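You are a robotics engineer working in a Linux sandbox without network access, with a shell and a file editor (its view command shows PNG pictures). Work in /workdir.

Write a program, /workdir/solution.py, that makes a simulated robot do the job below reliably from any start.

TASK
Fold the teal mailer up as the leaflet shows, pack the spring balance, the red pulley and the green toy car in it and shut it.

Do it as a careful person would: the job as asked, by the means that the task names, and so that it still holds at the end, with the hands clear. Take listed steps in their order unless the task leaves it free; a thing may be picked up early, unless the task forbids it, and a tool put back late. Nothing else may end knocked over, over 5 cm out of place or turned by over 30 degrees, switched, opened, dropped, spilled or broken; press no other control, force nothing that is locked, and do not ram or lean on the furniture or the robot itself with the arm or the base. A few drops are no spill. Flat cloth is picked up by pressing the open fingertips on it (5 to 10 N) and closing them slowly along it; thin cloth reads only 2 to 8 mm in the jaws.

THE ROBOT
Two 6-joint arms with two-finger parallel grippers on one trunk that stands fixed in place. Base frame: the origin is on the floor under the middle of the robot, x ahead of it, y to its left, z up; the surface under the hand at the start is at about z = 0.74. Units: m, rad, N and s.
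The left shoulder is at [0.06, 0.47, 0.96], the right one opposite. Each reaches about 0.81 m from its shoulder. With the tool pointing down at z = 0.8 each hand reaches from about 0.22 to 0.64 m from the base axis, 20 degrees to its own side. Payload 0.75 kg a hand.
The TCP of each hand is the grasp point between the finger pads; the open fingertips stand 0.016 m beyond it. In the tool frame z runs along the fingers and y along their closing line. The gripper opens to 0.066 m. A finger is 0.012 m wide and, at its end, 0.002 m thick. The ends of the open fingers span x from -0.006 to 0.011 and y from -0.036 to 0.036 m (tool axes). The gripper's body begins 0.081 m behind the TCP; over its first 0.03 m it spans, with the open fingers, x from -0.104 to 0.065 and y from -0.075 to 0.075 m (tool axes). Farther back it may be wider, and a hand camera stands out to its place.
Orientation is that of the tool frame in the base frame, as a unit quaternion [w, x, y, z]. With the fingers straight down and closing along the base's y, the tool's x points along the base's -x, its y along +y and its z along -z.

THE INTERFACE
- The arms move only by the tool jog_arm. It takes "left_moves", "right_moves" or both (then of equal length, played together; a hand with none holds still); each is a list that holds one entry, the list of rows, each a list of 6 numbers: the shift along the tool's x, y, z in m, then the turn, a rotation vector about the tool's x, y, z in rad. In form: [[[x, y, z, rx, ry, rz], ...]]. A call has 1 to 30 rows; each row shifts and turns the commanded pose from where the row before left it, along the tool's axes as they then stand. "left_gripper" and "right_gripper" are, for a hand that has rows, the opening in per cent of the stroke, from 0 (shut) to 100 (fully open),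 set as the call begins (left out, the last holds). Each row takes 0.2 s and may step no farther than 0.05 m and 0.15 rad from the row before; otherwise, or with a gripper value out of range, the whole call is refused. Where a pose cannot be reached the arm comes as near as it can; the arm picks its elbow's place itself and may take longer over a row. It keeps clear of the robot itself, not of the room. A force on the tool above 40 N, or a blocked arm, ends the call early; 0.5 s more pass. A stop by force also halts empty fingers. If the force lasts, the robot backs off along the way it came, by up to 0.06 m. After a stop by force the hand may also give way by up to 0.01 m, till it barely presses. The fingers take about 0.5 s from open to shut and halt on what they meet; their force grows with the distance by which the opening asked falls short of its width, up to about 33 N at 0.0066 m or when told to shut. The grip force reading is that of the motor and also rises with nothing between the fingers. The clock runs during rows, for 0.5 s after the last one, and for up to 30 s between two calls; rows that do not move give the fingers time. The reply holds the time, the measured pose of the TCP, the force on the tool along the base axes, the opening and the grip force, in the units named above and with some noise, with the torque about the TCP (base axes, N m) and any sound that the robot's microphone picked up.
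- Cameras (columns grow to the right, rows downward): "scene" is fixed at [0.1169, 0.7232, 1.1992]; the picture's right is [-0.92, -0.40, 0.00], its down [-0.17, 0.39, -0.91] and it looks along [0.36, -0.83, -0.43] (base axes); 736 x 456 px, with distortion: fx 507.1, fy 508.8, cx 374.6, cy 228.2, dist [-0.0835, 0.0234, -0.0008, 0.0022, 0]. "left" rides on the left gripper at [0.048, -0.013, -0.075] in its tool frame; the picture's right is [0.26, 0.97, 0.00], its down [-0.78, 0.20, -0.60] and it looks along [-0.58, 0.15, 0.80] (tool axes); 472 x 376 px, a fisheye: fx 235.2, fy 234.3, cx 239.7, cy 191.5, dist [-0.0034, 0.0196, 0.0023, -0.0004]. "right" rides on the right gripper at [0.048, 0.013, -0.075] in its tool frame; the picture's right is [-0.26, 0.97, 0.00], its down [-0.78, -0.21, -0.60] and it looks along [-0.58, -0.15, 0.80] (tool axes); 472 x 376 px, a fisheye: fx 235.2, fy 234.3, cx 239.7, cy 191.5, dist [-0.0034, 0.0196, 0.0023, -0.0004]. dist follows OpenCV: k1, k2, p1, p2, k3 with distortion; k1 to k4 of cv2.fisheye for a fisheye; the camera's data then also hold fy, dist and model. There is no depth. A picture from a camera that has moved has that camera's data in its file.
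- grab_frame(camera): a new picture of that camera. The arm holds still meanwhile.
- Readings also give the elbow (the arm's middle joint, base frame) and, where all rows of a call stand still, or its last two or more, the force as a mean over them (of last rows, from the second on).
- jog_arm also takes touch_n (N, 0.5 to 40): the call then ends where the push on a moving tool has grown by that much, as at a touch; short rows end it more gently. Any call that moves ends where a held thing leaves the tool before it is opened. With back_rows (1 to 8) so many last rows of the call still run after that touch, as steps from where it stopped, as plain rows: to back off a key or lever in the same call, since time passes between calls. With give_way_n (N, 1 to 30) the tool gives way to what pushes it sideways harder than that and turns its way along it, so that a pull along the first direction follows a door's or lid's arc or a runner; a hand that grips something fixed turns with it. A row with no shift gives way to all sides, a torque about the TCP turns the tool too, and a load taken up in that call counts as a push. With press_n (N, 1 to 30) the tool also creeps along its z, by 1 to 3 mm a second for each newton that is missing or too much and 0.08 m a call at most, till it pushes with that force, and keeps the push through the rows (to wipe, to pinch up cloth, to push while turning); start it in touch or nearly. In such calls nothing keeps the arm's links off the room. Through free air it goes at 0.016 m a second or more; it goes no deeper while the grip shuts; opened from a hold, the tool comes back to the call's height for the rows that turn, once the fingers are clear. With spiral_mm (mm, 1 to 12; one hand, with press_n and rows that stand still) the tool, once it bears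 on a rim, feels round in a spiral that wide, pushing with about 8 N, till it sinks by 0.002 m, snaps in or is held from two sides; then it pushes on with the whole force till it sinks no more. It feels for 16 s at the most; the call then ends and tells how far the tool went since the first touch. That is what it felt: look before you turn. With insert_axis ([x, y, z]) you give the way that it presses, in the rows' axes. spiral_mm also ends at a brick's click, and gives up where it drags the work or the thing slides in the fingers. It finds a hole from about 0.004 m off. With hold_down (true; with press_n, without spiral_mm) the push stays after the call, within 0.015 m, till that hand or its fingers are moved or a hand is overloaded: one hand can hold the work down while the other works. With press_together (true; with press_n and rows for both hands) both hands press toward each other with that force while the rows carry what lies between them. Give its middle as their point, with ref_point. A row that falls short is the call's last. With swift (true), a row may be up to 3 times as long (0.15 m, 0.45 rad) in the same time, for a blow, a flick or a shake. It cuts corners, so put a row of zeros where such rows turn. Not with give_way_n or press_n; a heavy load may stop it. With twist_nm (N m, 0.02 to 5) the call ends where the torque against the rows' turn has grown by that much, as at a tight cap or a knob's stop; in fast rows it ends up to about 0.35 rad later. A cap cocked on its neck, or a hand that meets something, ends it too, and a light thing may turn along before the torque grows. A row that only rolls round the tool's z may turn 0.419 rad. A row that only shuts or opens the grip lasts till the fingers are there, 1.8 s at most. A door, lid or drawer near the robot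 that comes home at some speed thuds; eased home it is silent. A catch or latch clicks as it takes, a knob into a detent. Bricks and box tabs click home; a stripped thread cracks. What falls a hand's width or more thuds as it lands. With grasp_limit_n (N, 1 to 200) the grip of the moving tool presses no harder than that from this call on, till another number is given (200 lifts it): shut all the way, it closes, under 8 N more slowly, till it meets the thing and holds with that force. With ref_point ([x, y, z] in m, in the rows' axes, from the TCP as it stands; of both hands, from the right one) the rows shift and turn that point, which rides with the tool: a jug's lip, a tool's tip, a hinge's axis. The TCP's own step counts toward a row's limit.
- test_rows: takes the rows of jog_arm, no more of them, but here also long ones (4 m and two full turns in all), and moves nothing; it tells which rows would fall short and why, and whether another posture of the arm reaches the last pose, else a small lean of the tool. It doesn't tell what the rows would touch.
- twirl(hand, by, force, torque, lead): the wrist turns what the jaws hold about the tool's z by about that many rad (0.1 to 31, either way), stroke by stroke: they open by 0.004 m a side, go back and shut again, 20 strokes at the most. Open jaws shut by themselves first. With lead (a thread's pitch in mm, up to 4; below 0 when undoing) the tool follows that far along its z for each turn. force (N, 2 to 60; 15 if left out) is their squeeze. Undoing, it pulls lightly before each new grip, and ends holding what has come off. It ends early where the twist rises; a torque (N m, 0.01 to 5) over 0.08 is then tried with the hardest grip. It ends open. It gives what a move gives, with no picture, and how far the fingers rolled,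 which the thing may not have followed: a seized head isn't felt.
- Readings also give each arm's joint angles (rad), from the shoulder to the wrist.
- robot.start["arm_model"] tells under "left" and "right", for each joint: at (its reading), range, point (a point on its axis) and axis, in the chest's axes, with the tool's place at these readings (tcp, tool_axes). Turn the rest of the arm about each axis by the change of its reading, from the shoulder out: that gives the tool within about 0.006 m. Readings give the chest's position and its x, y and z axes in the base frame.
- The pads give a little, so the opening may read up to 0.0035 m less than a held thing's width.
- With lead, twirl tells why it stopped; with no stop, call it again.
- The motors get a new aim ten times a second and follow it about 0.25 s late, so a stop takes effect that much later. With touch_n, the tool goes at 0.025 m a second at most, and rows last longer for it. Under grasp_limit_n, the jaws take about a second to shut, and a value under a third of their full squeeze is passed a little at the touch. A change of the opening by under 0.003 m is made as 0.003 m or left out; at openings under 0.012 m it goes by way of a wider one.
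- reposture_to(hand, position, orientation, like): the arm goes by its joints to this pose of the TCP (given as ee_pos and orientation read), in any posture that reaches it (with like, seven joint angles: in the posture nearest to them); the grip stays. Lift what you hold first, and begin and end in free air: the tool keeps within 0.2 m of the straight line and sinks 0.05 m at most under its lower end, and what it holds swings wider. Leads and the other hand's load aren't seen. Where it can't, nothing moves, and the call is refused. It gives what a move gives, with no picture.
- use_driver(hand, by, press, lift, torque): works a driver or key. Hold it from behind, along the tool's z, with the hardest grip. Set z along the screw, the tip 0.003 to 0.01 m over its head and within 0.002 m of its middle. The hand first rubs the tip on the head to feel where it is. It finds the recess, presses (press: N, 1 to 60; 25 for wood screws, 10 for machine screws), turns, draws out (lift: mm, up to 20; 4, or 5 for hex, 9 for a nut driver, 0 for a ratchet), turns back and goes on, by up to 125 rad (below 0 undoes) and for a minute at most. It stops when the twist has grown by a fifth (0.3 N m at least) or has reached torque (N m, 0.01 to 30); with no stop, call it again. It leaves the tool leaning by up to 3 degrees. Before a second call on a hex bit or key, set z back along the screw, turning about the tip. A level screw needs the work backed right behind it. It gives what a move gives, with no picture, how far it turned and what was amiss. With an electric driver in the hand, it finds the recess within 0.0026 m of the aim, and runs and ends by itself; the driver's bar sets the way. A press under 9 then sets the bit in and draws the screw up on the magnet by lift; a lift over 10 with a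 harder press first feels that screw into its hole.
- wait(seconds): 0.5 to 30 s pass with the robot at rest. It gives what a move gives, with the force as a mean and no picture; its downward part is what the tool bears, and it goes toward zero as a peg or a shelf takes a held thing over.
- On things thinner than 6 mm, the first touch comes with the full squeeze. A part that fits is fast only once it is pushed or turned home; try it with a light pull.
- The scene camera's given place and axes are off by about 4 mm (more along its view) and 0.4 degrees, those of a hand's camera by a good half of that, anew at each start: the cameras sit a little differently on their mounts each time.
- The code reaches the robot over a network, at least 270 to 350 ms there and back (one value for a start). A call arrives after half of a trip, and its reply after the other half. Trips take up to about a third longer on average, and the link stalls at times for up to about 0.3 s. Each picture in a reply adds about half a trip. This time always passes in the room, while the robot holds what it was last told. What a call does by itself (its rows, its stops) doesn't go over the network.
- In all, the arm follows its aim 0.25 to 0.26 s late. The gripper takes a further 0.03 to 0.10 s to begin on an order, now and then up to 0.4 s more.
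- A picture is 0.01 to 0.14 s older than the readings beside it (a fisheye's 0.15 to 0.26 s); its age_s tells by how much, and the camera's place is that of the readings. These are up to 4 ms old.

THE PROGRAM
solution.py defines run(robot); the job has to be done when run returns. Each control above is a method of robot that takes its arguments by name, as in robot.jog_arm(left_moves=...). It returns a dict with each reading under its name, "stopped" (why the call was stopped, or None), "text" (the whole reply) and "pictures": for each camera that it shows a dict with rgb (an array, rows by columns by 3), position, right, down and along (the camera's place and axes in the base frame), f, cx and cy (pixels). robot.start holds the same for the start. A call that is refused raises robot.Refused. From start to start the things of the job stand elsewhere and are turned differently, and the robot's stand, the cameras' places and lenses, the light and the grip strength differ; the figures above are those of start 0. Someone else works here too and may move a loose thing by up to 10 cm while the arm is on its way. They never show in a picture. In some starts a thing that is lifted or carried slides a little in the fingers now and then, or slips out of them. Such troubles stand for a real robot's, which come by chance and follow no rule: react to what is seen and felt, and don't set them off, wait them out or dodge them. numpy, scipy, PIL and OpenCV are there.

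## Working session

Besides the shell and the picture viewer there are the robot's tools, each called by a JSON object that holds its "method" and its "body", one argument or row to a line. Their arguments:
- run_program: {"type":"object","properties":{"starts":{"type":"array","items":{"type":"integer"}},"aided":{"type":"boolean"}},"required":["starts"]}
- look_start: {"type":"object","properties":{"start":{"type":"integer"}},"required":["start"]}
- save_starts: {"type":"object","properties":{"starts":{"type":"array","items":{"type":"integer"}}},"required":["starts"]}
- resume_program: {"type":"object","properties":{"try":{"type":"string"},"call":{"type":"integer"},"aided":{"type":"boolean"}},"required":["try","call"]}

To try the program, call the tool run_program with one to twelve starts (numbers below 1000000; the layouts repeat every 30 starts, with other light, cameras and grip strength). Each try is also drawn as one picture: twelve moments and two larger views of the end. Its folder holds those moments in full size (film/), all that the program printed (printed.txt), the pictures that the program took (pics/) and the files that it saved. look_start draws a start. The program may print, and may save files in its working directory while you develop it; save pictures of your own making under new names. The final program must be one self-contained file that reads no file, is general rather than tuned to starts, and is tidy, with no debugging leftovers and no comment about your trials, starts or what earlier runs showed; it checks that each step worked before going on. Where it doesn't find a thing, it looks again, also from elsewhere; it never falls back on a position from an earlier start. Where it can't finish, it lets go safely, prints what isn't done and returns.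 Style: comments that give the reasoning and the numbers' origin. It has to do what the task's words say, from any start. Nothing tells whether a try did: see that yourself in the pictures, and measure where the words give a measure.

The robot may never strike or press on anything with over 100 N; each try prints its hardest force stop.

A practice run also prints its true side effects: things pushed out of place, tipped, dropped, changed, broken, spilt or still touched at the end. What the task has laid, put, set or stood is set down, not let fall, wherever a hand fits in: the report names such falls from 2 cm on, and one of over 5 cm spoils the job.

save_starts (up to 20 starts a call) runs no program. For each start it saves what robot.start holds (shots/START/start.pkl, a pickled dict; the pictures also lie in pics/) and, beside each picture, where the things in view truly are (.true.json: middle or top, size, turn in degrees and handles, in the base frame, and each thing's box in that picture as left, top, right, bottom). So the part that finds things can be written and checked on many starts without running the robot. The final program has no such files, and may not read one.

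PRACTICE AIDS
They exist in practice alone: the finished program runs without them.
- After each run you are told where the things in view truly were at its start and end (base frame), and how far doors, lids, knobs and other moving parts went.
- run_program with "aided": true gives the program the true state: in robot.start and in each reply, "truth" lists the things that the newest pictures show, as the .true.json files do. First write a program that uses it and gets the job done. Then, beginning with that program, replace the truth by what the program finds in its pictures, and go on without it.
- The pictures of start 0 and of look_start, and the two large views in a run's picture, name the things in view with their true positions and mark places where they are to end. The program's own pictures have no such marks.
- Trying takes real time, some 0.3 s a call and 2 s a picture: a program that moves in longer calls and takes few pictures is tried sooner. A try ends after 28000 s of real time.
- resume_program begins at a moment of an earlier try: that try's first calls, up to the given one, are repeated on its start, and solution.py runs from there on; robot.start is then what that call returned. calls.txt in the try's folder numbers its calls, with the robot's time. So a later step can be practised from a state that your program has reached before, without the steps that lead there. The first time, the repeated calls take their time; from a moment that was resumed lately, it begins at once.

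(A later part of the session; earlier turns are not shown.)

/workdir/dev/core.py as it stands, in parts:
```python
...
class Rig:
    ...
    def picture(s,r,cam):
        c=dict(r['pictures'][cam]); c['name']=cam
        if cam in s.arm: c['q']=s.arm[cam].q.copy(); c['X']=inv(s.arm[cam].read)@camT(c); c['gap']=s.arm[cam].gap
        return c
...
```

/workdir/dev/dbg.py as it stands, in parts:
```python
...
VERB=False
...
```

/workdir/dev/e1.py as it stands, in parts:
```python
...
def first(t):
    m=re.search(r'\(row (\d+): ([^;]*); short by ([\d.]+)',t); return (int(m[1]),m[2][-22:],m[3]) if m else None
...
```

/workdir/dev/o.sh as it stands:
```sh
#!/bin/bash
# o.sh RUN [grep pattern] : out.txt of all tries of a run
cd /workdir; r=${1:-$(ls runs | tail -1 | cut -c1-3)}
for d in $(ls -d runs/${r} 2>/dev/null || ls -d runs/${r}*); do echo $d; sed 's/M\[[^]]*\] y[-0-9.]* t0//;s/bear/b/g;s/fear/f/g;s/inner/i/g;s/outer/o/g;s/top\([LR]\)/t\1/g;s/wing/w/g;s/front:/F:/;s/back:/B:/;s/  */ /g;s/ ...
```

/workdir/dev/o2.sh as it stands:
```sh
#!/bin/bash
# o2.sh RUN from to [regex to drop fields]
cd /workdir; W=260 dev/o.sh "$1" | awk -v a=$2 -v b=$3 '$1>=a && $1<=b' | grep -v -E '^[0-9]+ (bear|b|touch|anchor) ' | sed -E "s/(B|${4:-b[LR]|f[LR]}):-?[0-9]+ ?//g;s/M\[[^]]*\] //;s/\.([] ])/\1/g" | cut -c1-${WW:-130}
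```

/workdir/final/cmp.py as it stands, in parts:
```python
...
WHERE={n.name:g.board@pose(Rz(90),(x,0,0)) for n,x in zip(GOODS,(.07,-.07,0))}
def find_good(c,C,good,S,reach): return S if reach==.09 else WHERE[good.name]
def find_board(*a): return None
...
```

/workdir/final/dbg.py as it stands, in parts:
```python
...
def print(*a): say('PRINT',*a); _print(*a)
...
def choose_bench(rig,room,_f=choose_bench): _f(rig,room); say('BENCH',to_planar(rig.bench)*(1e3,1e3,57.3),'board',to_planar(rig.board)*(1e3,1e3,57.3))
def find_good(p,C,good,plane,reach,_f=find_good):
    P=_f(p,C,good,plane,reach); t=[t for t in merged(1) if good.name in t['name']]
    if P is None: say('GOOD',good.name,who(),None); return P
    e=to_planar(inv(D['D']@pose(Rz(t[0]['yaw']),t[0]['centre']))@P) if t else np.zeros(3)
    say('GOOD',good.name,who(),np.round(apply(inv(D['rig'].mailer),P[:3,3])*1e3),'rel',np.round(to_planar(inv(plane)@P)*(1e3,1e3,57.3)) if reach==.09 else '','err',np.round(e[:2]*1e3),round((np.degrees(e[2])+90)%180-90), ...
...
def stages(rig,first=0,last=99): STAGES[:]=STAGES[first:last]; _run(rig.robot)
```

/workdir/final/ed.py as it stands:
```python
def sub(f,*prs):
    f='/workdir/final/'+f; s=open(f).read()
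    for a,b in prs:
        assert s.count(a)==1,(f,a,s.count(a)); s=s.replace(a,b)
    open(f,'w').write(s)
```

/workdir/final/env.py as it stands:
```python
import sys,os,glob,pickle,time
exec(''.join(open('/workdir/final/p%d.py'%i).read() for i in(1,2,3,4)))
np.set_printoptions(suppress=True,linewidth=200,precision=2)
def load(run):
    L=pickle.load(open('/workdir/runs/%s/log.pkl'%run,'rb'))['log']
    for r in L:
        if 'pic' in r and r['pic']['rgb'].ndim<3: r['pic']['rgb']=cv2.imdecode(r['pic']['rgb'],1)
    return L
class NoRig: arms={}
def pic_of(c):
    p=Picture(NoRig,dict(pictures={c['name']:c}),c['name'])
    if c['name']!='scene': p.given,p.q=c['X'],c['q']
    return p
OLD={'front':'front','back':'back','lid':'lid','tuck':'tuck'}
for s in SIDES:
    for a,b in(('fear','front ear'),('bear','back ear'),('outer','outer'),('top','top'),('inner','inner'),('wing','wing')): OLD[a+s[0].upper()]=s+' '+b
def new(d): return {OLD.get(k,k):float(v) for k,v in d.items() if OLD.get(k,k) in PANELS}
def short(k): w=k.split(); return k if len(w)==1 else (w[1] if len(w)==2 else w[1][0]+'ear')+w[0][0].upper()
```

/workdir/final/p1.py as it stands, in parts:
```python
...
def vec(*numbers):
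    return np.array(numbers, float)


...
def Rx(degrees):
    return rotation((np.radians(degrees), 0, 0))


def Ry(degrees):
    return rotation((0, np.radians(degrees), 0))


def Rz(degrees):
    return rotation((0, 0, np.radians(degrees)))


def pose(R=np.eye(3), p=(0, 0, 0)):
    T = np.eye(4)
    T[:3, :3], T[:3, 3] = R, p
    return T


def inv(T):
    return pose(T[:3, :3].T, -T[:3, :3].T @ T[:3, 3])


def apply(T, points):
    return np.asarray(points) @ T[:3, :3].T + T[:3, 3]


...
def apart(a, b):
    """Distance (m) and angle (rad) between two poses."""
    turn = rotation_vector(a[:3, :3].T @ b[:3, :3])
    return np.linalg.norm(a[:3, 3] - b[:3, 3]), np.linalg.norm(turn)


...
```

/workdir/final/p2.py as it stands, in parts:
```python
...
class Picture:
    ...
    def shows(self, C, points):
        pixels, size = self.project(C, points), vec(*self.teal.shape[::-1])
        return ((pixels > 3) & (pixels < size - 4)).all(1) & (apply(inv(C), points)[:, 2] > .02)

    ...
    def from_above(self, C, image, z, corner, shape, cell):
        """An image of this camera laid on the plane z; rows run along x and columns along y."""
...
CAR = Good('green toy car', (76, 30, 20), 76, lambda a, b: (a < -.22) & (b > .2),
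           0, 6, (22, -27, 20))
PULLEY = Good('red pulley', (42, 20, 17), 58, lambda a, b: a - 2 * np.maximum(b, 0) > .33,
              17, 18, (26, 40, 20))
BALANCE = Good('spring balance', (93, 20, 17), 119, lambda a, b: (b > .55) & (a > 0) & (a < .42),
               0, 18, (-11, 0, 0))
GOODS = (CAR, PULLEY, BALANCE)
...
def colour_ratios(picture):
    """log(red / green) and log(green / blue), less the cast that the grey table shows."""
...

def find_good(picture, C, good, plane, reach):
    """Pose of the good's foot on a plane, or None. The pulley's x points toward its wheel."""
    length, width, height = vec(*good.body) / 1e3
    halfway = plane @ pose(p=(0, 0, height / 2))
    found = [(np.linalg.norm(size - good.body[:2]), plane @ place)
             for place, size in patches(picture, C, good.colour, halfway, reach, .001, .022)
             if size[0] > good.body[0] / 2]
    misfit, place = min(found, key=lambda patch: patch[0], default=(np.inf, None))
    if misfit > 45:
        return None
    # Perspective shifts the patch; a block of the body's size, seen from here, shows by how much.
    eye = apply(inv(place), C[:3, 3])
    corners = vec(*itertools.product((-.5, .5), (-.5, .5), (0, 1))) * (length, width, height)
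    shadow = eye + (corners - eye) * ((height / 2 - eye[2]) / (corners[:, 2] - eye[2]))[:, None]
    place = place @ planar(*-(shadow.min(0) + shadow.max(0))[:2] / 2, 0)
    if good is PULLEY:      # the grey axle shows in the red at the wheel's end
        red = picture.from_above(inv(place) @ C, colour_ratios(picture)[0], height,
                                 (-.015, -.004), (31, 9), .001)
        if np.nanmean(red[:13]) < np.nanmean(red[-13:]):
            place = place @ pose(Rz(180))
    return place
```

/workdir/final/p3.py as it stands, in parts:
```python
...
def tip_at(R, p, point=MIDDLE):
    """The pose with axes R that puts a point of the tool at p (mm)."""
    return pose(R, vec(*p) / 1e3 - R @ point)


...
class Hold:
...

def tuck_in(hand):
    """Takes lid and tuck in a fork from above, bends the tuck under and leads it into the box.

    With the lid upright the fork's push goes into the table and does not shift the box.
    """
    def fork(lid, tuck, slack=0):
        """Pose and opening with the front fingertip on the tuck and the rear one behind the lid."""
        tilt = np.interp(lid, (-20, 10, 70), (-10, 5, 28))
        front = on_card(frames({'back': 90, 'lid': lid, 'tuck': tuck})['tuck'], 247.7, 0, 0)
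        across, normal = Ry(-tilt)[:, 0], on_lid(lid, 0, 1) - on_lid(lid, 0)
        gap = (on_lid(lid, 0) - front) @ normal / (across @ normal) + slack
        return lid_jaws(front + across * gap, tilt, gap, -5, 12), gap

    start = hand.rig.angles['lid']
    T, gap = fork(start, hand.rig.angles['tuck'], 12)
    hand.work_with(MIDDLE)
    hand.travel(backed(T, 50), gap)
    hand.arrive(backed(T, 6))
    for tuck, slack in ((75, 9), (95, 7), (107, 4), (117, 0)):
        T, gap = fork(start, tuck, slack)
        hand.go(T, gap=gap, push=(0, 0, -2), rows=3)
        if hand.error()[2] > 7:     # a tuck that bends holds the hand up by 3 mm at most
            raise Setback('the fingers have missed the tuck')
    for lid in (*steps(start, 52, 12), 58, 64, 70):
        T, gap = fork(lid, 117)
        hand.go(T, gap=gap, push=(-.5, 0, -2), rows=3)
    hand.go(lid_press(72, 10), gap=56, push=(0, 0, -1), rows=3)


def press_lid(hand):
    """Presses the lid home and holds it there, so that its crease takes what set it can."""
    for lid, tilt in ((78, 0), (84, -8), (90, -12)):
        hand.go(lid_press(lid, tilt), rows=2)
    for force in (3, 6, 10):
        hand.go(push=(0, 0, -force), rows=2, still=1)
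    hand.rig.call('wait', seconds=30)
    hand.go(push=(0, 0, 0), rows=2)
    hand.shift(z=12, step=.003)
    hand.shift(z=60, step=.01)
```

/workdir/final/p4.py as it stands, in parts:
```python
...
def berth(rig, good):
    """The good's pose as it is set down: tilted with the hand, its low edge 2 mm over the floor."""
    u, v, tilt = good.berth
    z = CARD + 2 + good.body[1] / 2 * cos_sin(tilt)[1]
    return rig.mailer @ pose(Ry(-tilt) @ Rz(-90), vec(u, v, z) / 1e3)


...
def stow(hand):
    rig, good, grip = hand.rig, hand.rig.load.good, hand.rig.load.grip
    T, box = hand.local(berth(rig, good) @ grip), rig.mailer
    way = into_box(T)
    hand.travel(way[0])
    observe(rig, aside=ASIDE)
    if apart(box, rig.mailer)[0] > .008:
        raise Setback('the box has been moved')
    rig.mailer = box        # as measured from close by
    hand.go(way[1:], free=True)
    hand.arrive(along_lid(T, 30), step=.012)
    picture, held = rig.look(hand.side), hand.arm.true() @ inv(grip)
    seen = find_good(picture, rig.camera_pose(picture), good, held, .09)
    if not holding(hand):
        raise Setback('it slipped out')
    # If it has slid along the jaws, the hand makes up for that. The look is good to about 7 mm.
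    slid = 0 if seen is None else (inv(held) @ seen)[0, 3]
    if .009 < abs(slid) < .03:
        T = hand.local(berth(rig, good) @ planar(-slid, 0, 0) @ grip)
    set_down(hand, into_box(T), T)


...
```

View /workdir/dev/z.png

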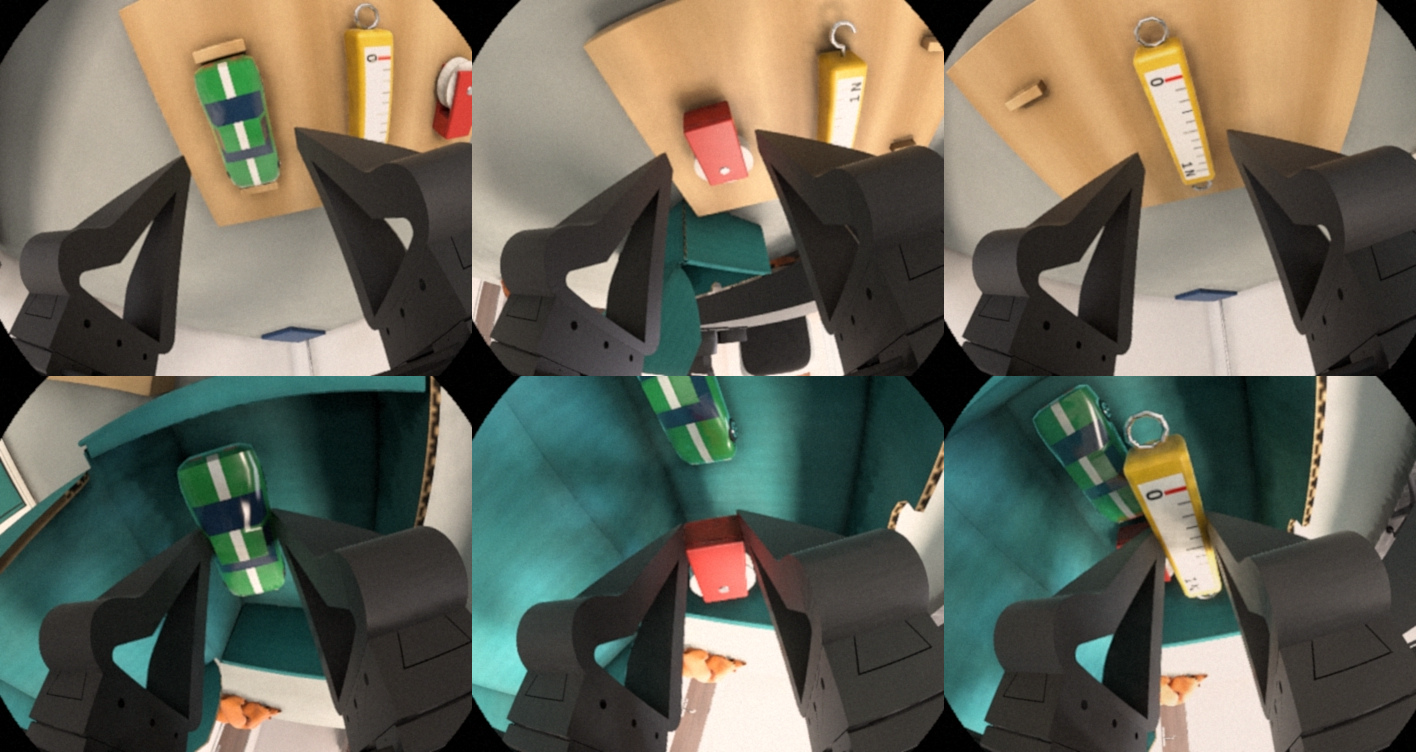

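```bash
cd /workdir; cat > /tmp/v.py <<'E'
exec(open('/workdir/final/env.py').read())
def near_end(picture,C,good,held):
    length,width,height=vec(*good.body)/1e3
    top=held@pose(p=(0,0,height)); eye=apply(inv(top),C[:3,3])
    mask=good.colour(*colour_ratios(picture)).astype(np.float32)
    strip=picture.from_above(inv(top)@C,mask,0,(-.09,-width/2),(181,int(width*1e3)+1),.001)>.5
    x=np.flatnonzero(strip.mean(1)>.25)-90.
    if len(x)<10: return None
    end=np.sign(eye[0]); return end*((x*end).max()-length*500),eye*1e3
res={g.name:[] for g in GOODS}
for d in sorted(glob.glob('/workdir/runs/06[035]_*')):
    L=load(os.path.basename(d)); n=0
    for i,r in enumerate(L):
        if 'pic' in r and (r['tag']=='over' or r['tag'].startswith('stow')):
            a=[x for x in L[:i] if 'arms' in x][-1]['arms']['right']; 
            tr={t['name']:t for t in r['truth']}
            good=min([g for g in GOODS if g.name in tr],key=lambda g:np.linalg.norm(a['true'][:3,3]-tr[g.name]['centre']+(0,0,-.02))-tr[g.name]['centre'][2]*3)
            lean=good.lean if '065' in d else {CAR.name:4,PULLEY.name:18,BALANCE.name:12}[good.name]
            held=min((a['true']@inv(tip_at(Ry(lean)@Rx(180)@Rz(f),(good.grip,0,6))) for f in(0,180)),key=lambda H:apart(H,r['M']@pose(Ry(-good.berth[2])@Rz(-90)))[1])
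            p=pic_of(r['pic']); s=find_good(p,r['T'],good,held,.09); e=near_end(p,r['T'],good,held)
            res[good.name].append((np.nan if s is None else (inv(held)@s)[0,3]*1e3,np.nan if e is None else e[0]))
            if '065' in d: print(good.name,e)
for k,v in res.items(): print(k); print(np.array(v).T.round())
E
python3 /tmp/v.py
```

```text
green toy car (np.float64(0.0), array([ 55.39, -11.23,  73.08]))
red pulley (np.float64(11.0), array([ 89.27, -11.41,  63.47]))
spring balance (np.float64(-1.5), array([ 72.07, -11.34,  63.15]))
green toy car
[[2. 7. 3. 1. 3. 0. 7. 2. 2. 1. 8. 2. 3. 3.]
 [0. 2. 1. 1. 1. 0. 1. 1. 0. 0. 3. 1. 0. 0.]]
red pulley
[[-5. -4. nan -3.  0. nan -1. -4.  0.  1. -4. -2. -4. -5. -2. -8.]
 [11. 12. nan 13. 15. 10. 15. 14.  0. 17. 14. 14. 14. 13. -2. 11.]]
spring balance
[[-4. -1.  5. -7.  0. -4.  0. -0.  3.  1. -1. -1. -5. -2. 13.]
 [-4. -2. -0. -6. -2. -4. -2. nan -0. -2. -4. -4. -4. -2. -2.]]
```

```bash
cd /workdir; sed -i 's/res\[good.name\].append((np.nan if s is None else (inv(held)@s)\[0,3\]\*1e3,np.nan if e is None else e\[0\]))/P=[z for _,z in patches(p,r["T"],good.colour,held@pose(p=(0,0,good.body[2]\/2e3)),.09,.001,.022) if z[0]>good.body[0]\/2]; z=min(P,key=lambda z:np.linalg.norm(z-good.body[:2]))-good.body[:2] if P else (np.nan,)*2; res[good.name].append((np.nan if s is None else (inv(held)@s)[0,3]*1e3,*z))/' /tmp/v.py; python3 /tmp/v.py | tail -12
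```

```text
green toy car
[[ 2.  7.  3.  1.  3.  0.  7.  2.  2.  1.  8.  2.  3.  3.]
 [ 7. -1.  4.  6.  4.  8. -2.  7.  5.  8. -1.  7.  5.  0.]
 [ 1. -0.  0.  1. -1.  2.  0.  1.  0.  1.  1.  1.  2.  2.]]
red pulley
[[-5. -4. nan -3.  0. nan -1. -4.  0.  1. -4. -2. -4. -5. -2. -8.]
 [29. 27. nan 26. 25. 35. 25. 30.  8. 27. 30. 28. 30. 30.  6. 32.]
 [12. 17. nan 17. 16. 29. 16. 20. 13. 26. 19. 15. 19. 21. 10. 31.]]
spring balance
[[ -4.  -1.   5.  -7.   0.  -4.   0.  -0.   3.   1.  -1.  -1.  -5.  -2.  13.]
 [  6.   6.  -1.  10.   7.   6.   7.  -1.   0.   3.   5.   5.  10.  10. -23.]
 [  3.   4.   2.   4.   4.  10.   4.   8.   3.   2.   3.  14.   5.   4.   4.]]
```

```bash
cd /workdir; python3 - <<'E'
import sys; sys.path.insert(0,'final')
from ed import sub
sub('p2.py',('''def find_good(picture, C, good, plane, reach):
    """Pose of the good's foot on a plane, or None. The pulley's x points toward its wheel."""
''','''def find_good(picture, C, good, plane, reach, share=.5):
    """Pose of the good's foot on a plane, or None if less than `share` of its length shows.

    The pulley's x points toward its wheel.
    """
'''),("if size[0] > good.body[0] / 2]","if size[0] > good.body[0] * share]"))
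sub('p4.py',("""good, held, .09)
""","""good, held, .09, share=.95)
"""))
sub('dbg.py',("def find_good(p,C,good,plane,reach,_f=find_good):\n    P=_f(p,C,good,plane,reach)","def find_good(p,C,good,plane,reach,_f=find_good,**kw):\n    P=_f(p,C,good,plane,reach,**kw)"))
s=open('final/p3.py').read(); t=s[s.index('def tuck_in'):s.index('def press_lid')].replace('def tuck_in','def bad_tuck').replace('((75, 9), (95, 7), (107, 4), (117, 0))','((60, 9), (62, 4))').replace('fork(lid, 117)','fork(lid, 62)').replace('58, 64, 70)','58, 64)')
open('final/e2.py','w').write(t+'''
good_tuck=tuck_in; first=[1]
def tuck_in(hand): (bad_tuck if first and first.pop() else good_tuck)(hand)
def main(rig,left,right):
    global VERB; VERB=True
    stages(rig,8)
''')
E
sed -i 's/def find_good(c,C,good,S,reach)/def find_good(c,C,good,S,reach,share=0)/' final/cmp.py; python3 final/mk.py e2.py 065_start18 pack_goods; head -3 runs/065_start18/calls.txt; tail -2 runs/065_start18/calls.txt
```

```text
resume 065_start18 call 806
1 2.3 s reposture_to
2 3.9 s reposture_to
3 5.6 s jog_arm
863 1900.3 s grab_frame
864 1900.8 s grab_frame
```

{"method": "resume_program", "body": {
  "try": "065_start18",
  "call": 806,
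  "aided": true
}}

```text
start 18: the program ran to its end; ended at 2092 s after 164 calls; force stops 0; side effects: none; picture: runs/066_start18/film.png
truly, at the start (base frame, m): teal mailer middle [0.361, 0.218, 0.741], turned -105.0 degrees; spring balance middle [0.391, -0.142, 0.77], turned -35.0 degrees; teal mailer inside top [0.365, 0.217, 0.743], turned -105.0 degrees; red pulley middle [0.429, -0.083, 0.77], turned -35.0 degrees; green toy car middle [0.349, -0.198, 0.774], turned -35.0 degrees; green car rear left wheel middle [0.336, -0.177, 0.768], turned to 0.0 degrees (shut 0.0, open 360.0); goods board middle [0.388, -0.14, 0.754], turned -35.0 degrees; green car front left wheel middle [0.374, -0.203, 0.768], turned to 0.0 degrees (shut 0.0, open 360.0); teal mailer front wall middle [0.281, 0.24, 0.741], turned to 0.0 degrees (shut 90.0, open 0.0); teal mailer back wall middle [0.442, 0.197, 0.741], turned to -0.0 degrees (shut 90.0, open 0.0); teal mailer left outer wall middle [0.392, 0.332, 0.741], turned to -0.0 degrees (shut 90.0, open 0.0); teal mailer right inner wall middle [0.313, 0.042, 0.741], turned to 0.0 degrees (shut 90.0, open 0.0); teal mailer left front ear middle [0.31, 0.345, 0.741], turned to -0.0 degrees (shut 90.0, open 0.0); teal mailer right outer wall middle [0.33, 0.105, 0.741], turned to -0.0 degrees (shut 90.0, open 0.0); teal mailer right front ear middle [0.253, 0.135, 0.741], turned to -0.0 degrees (shut 90.0, open 0.0); teal mailer left back ear middle [0.469, 0.302, 0.741], turned to 0.0 degrees (shut 90.0, open 0.0)
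truly, at the end (base frame, m): teal mailer middle [0.342, 0.1, 0.741], turned -90.0 degrees; teal mailer left lid wing middle [0.341, 0.177, 0.817], turned to 91.3 degrees (shut 90.0, open 0.0); teal mailer right lid wing middle [0.341, 0.024, 0.817], turned to 92.6 degrees (shut 90.0, open 0.0); teal mailer left wall top middle [0.342, 0.185, 0.801], turned to 88.7 degrees (shut 90.0, open 0.0); teal mailer right wall top middle [0.343, 0.015, 0.801], turned to 87.9 degrees (shut 90.0, open 0.0); teal mailer tuck flap middle [0.288, 0.1, 0.864], turned to 42.7 degrees (shut 90.0, open 0.0); teal mailer lid middle [0.355, 0.1, 0.833], turned to 50.7 degrees (shut 90.0, open 0.0); teal mailer left outer wall middle [0.342, 0.189, 0.771], turned to 89.5 degrees (shut 90.0, open 0.0); teal mailer right outer wall middle [0.343, 0.012, 0.771], turned to 89.5 degrees (shut 90.0, open 0.0); teal mailer right inner wall middle [0.343, 0.019, 0.772], turned to 91.4 degrees (shut 90.0, open 0.0); goods board middle [0.388, -0.14, 0.754], turned -35.0 degrees; teal mailer back wall middle [0.396, 0.1, 0.771], turned to 90.6 degrees (shut 90.0, open 0.0); teal mailer front wall middle [0.289, 0.1, 0.771], turned to 90.5 degrees (shut 90.0, open 0.0); mailer leaflet middle [0.732, 0.081, 0.873], turned -99.0 degrees
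truly, parts that move: green car rear left wheel turns from 0 (shut) to 360 (open) degrees: 0 at the start, 0 to 0 on the way, 0 at the end; green car front left wheel turns from 0 (shut) to 360 (open) degrees: 0 at the start, 0 to 0 on the way, 0 at the end; teal mailer front wall turns from 90 (shut) to 0 (open) degrees: 0 at the start, 0 to 91.3 on the way, 90.5 at the end; teal mailer back wall turns from 90 (shut) to 0 (open) degrees: -0 at the start, -0 to 91.3 on the way, 90.6 at the end; teal mailer left outer wall turns from 90 (shut) to 0 (open) degrees: -0 at the start, -0 to 89.5 on the way, 89.5 at the end; teal mailer right inner wall turns from 90 (shut) to 0 (open) degrees: 0 at the start, 0 to 91.4 on the way, 91.4 at the end; teal mailer left front ear turns from 90 (shut) to 0 (open) degrees: -0 at the start, -0 to -0 on the way, -0 at the end; teal mailer right outer wall turns from 90 (shut) to 0 (open) degrees: -0 at the start, -0 to 90.4 on the way, 89.5 at the end
Once more: shut the lid
Setback (stand the lid up): out of reach
The left hand could not draw back all the way: out of reach
Once more: stand the lid up
Setback (stand the lid up): out of reach
The left hand could not draw back all the way: out of reach
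Once more: stand the lid up
Setback (stand the lid up): out of reach
The left hand could not draw back all the way: out of reach
Once more: stand the lid up
Setback (stand the lid up): out of reach
The left hand could not draw back all the way: out of reach
Stopped: could not stand the lid up. Not done: shut the lid
```

```bash
cd /workdir; WW=200 dev/o2.sh 066_start18 845 895 'b[LR]|f[LR]|o[LR]|i[LR]|t[LR]|w[LR]|F|B' | cut -c1-220
cat > /tmp/r.py <<'E'
exec(open('/workdir/final/env.py').read())
L=load('066_start18')
for r in L:
    if 'arms' in r and 862<r['n']<880: print(r['n'],r['tag'],r['arms']['left']['q'])
E
python3 /tmp/r.py
```

```text
845 release<shut r at[-3.2 -78.9 71.2] e[0.8 0.7 0.8] F[2 0 1] g11.8/0 lid:72 tuck:58
846 release<shut r at[-2.6 -147.1 149.2] e[1 1.6 -1.2] F[4 3 -2] g11.8/0 lid:72 tuck:58
847 travel<to_lookout r at[15 -138.1 231.4] e[0 1.9 1.4] F[-5 -5 -1] g11.8/0 lid:72 tuck:58
848 to_lookout<shut r at[14.6 -139.6 228.5] e[-0.4 0.4 -1.5] F[0 0 1] g65.9/0 lid:72 tuck:58
849 press_lid<shut l at[-44.6 -0.1 76.5] e[-0.4 -0.1 -0.4] F[-3 4 2] g56.2/0 lid:78 tuck:55
850 press_lid<shut l at[-45.3 -0.3 72.9] e[-0.2 -0.3 -0.5] F[-3 3 2] g55.9/0 lid:85 tuck:55
851 press_lid<shut l at[-44.4 -0.6 72.9] e[1 -0.6 5.1] F[-5 8 11] g55.1/0 lid:86 tuck:42
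852 press_lid<shut l at[-43.6 -0.9 72.4] e[1.7 -0.9 4.6] F[-1 1 14] g54.8/0 lid:86 tuck:39
853 press_lid<shut l at[-43.6 -0.9 72.2] e[1.7 -0.9 4.4] F[-2 2 17] g54.8/0 lid:87 tuck:37
854 press_lid<shut l at[-43.6 -1.1 72 ] e[1.8 -1.1 4.1] F[-2 1 20] g54.8/0 lid:87 tuck:34
856 press_lid<shut l at[-43.9 -1.2 72.3] e[1.5 -1.2 4.5] F[2 -2 1] g55.9/0 lid:87 tuck:37
857 press_lid<shut l at[-44.3 0 79.8] e[1.1 0 -0.1] F[1 0 -2] g56.2/0 lid:81 tuck:42
858 press_lid<shut l at[-44.6 0.9 138.7] e[0.8 0.9 -1.1] F[1 -1 -4] g56.2/0 lid:54 tuck:43
859 travel<to_lookout l at[16.3 140.5 229.9] e[1.3 0.5 -0.1] F[5 -3 0] g65.9/0 lid:54 tuck:43
862 OBS work<shut_lid t1896 seen 0.97 moved -0 4 0.7 ERR -1.4 -1.8 -0.1 lid:54/54 tuck:41/43
862 PRINT Once more: shut the lid
863 travel<press_on r at[-4.9 -94.8 103.6] e[0.1 1.2 -0.4] F[1 0 2] g0.0/20 lid:54 tuck:43
864 arrive<press_on r at[-5.5 -83.7 74.8] e[-0.5 0.3 0.8] F[-3 -4 2] g0.0/19 lid:54 tuck:43
865 settle<arrive r at[-5.1 -83.2 74.4] e[-0.1 0.8 0.4] F[-5 -2 1] g0.0/20 lid:54 tuck:43
866 touch<press_on r at[-5.1 -83.3 69.6] e[-0.1 0.7 0.1] F[-3 -4 2] g0.0/20 lid:54 tuck:43
867 touch<press_on r at[-5.1 -84.3 66.4] e[-0.1 -0.3 -0.1] F[-1 1 2] g0.0/20 lid:54 tuck:43
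868 touch<press_on r at[-5.8 -84.8 63.8] e[-0.8 -0.8 0.3] F[0 -1 4] g0.0/20 lid:54 tuck:43
869 touch<press_on r at[-3.6 -80.4 64 ] e[1.4 3.6 3.5] F[-3 -3 4] g0.0/19 lid:54 tuck:43
870 touch<press_on r at[-2.8 -80.4 63.5] e[2.2 3.6 6 ] F[2 4 5] g0.0/20 lid:54 tuck:43
871 touch<press_on r at[-2.7 -80.1 63.4] e[2.3 3.9 8.9] F[1 1 8] g0.0/20 lid:54 tuck:43
872 b<press_on r at[-2.7 -80.5 63.3] e[-0 -0.4 -0.1] F[0 1 14] g0.0/19 lid:54 tuck:43
874 OBS take_hold<work t1914 seen 0.97 moved 1 -0 -0.3 ERR -1.5 -3.8 -0.5
876 ! left hand out of reach, approached as far as the arm can: row 2 (row 2: the arm would meet the robot's body; short by 0.011 m and 0.07 rad)
876 PRINT Setback (stand the lid up): out of reach
877 recover<work l at[-91.3 85.5 137.8] e[0.4 0.9 -2.1] F[0 0 -6] g50.0/0 lid:54 tuck:43
878 ! left hand out of reach, approached as far as the arm can: row 1 (row 1: the arm would meet the robot's body; short by 0.005 m and 0.0 rad)
878 PRINT The left hand could not draw back all the way: out of reach
879 release<recover r at[-3.4 -79.8 63.5] e[-0.1 0.3 0.2] F[0 -1 7] g0.0/19 lid:54 tuck:43
880 release<recover r at[-3.1 -79.1 70.4] e[0.2 1 0.1] F[-1 0 -4] g0.0/19 lid:54 tuck:43
881 release<recover r at[-3.8 -80 70.7] e[-0.5 0.1 0.5] F[4 3 -3] g11.8/0 lid:53 tuck:43
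882 release<recover r at[-3.2 -147.6 149 ] e[0.6 0.7 -1.2] F[4 4 -2] g11.8/0 lid:53 tuck:43
884 travel<to_lookout l at[13 142.4 229.8] e[-2 2.4 -0.2] F[1 0 -2] g65.9/0 lid:53 tuck:43
886 travel<to_lookout r at[16.4 -139.8 230.1] e[1.4 0.2 0.1] F[-4 -4 -1] g11.8/0 lid:53 tuck:43
887 to_lookout<observe r at[15.8 -140.2 229.6] e[0.8 -0.2 -0.4] F[5 5 0] g65.9/0 lid:53 tuck:43
890 OBS work<shut t1946 seen 0.97 moved 0 3 0.5 ERR -0.8 -1.8 0.1 lid:52/53 tuck:42/43
890 PRINT Once more: stand the lid up
891 travel<press_on r at[-5.4 -95.6 103.6] e[-0.4 0.4 -0.4] F[0 0 2] g0.0/17 lid:53 tuck:43
892 arrive<press_on r at[-5 -83.2 74.5] e[-0 0.8 0.5] F[-3 -4 1] g0.0/18 lid:53 tuck:43
893 touch<press_on r at[-4.8 -82.5 70.6] e[0.2 1.5 1.1] F[1 0 1] g0.0/17 lid:53 tuck:43
894 touch<press_on r at[-4.9 -82.8 68 ] e[0.1 1.2 1.5] F[1 1 2] g0.0/18 lid:53 tuck:43
895 touch<press_on r at[-5.2 -82.8 64.4] e[-0.2 1.2 0.9] F[2 0 2] g0.0/18 lid:53 tuck:43
863 travel<press_on [ 0.51 -0.01  1.89  0.34  1.1  -1.2 ]
864 arrive<press_on [ 0.51 -0.01  1.89  0.34  1.1  -1.2 ]
865 settle<arrive [ 0.51 -0.01  1.89  0.34  1.1  -1.2 ]
866 touch<press_on [ 0.51 -0.01  1.89  0.34  1.1  -1.2 ]
867 touch<press_on [ 0.51 -0.01  1.89  0.34  1.1  -1.2 ]
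868 touch<press_on [ 0.51 -0.01  1.89  0.34  1.1  -1.2 ]
869 touch<press_on [ 0.51 -0.01  1.89  0.34  1.1  -1.2 ]
870 touch<press_on [ 0.51 -0.01  1.89  0.34  1.1  -1.2 ]
871 touch<press_on [ 0.51 -0.01  1.89  0.34  1.1  -1.2 ]
872 bear<press_on [ 0.51 -0.02  1.89  0.34  1.1  -1.2 ]
877 recover<work [ 0.53  0.75  2.66  2.24  1.88 -1.85]
879 release<recover [ 0.5   0.75  2.68  2.2   1.88 -1.87]
```

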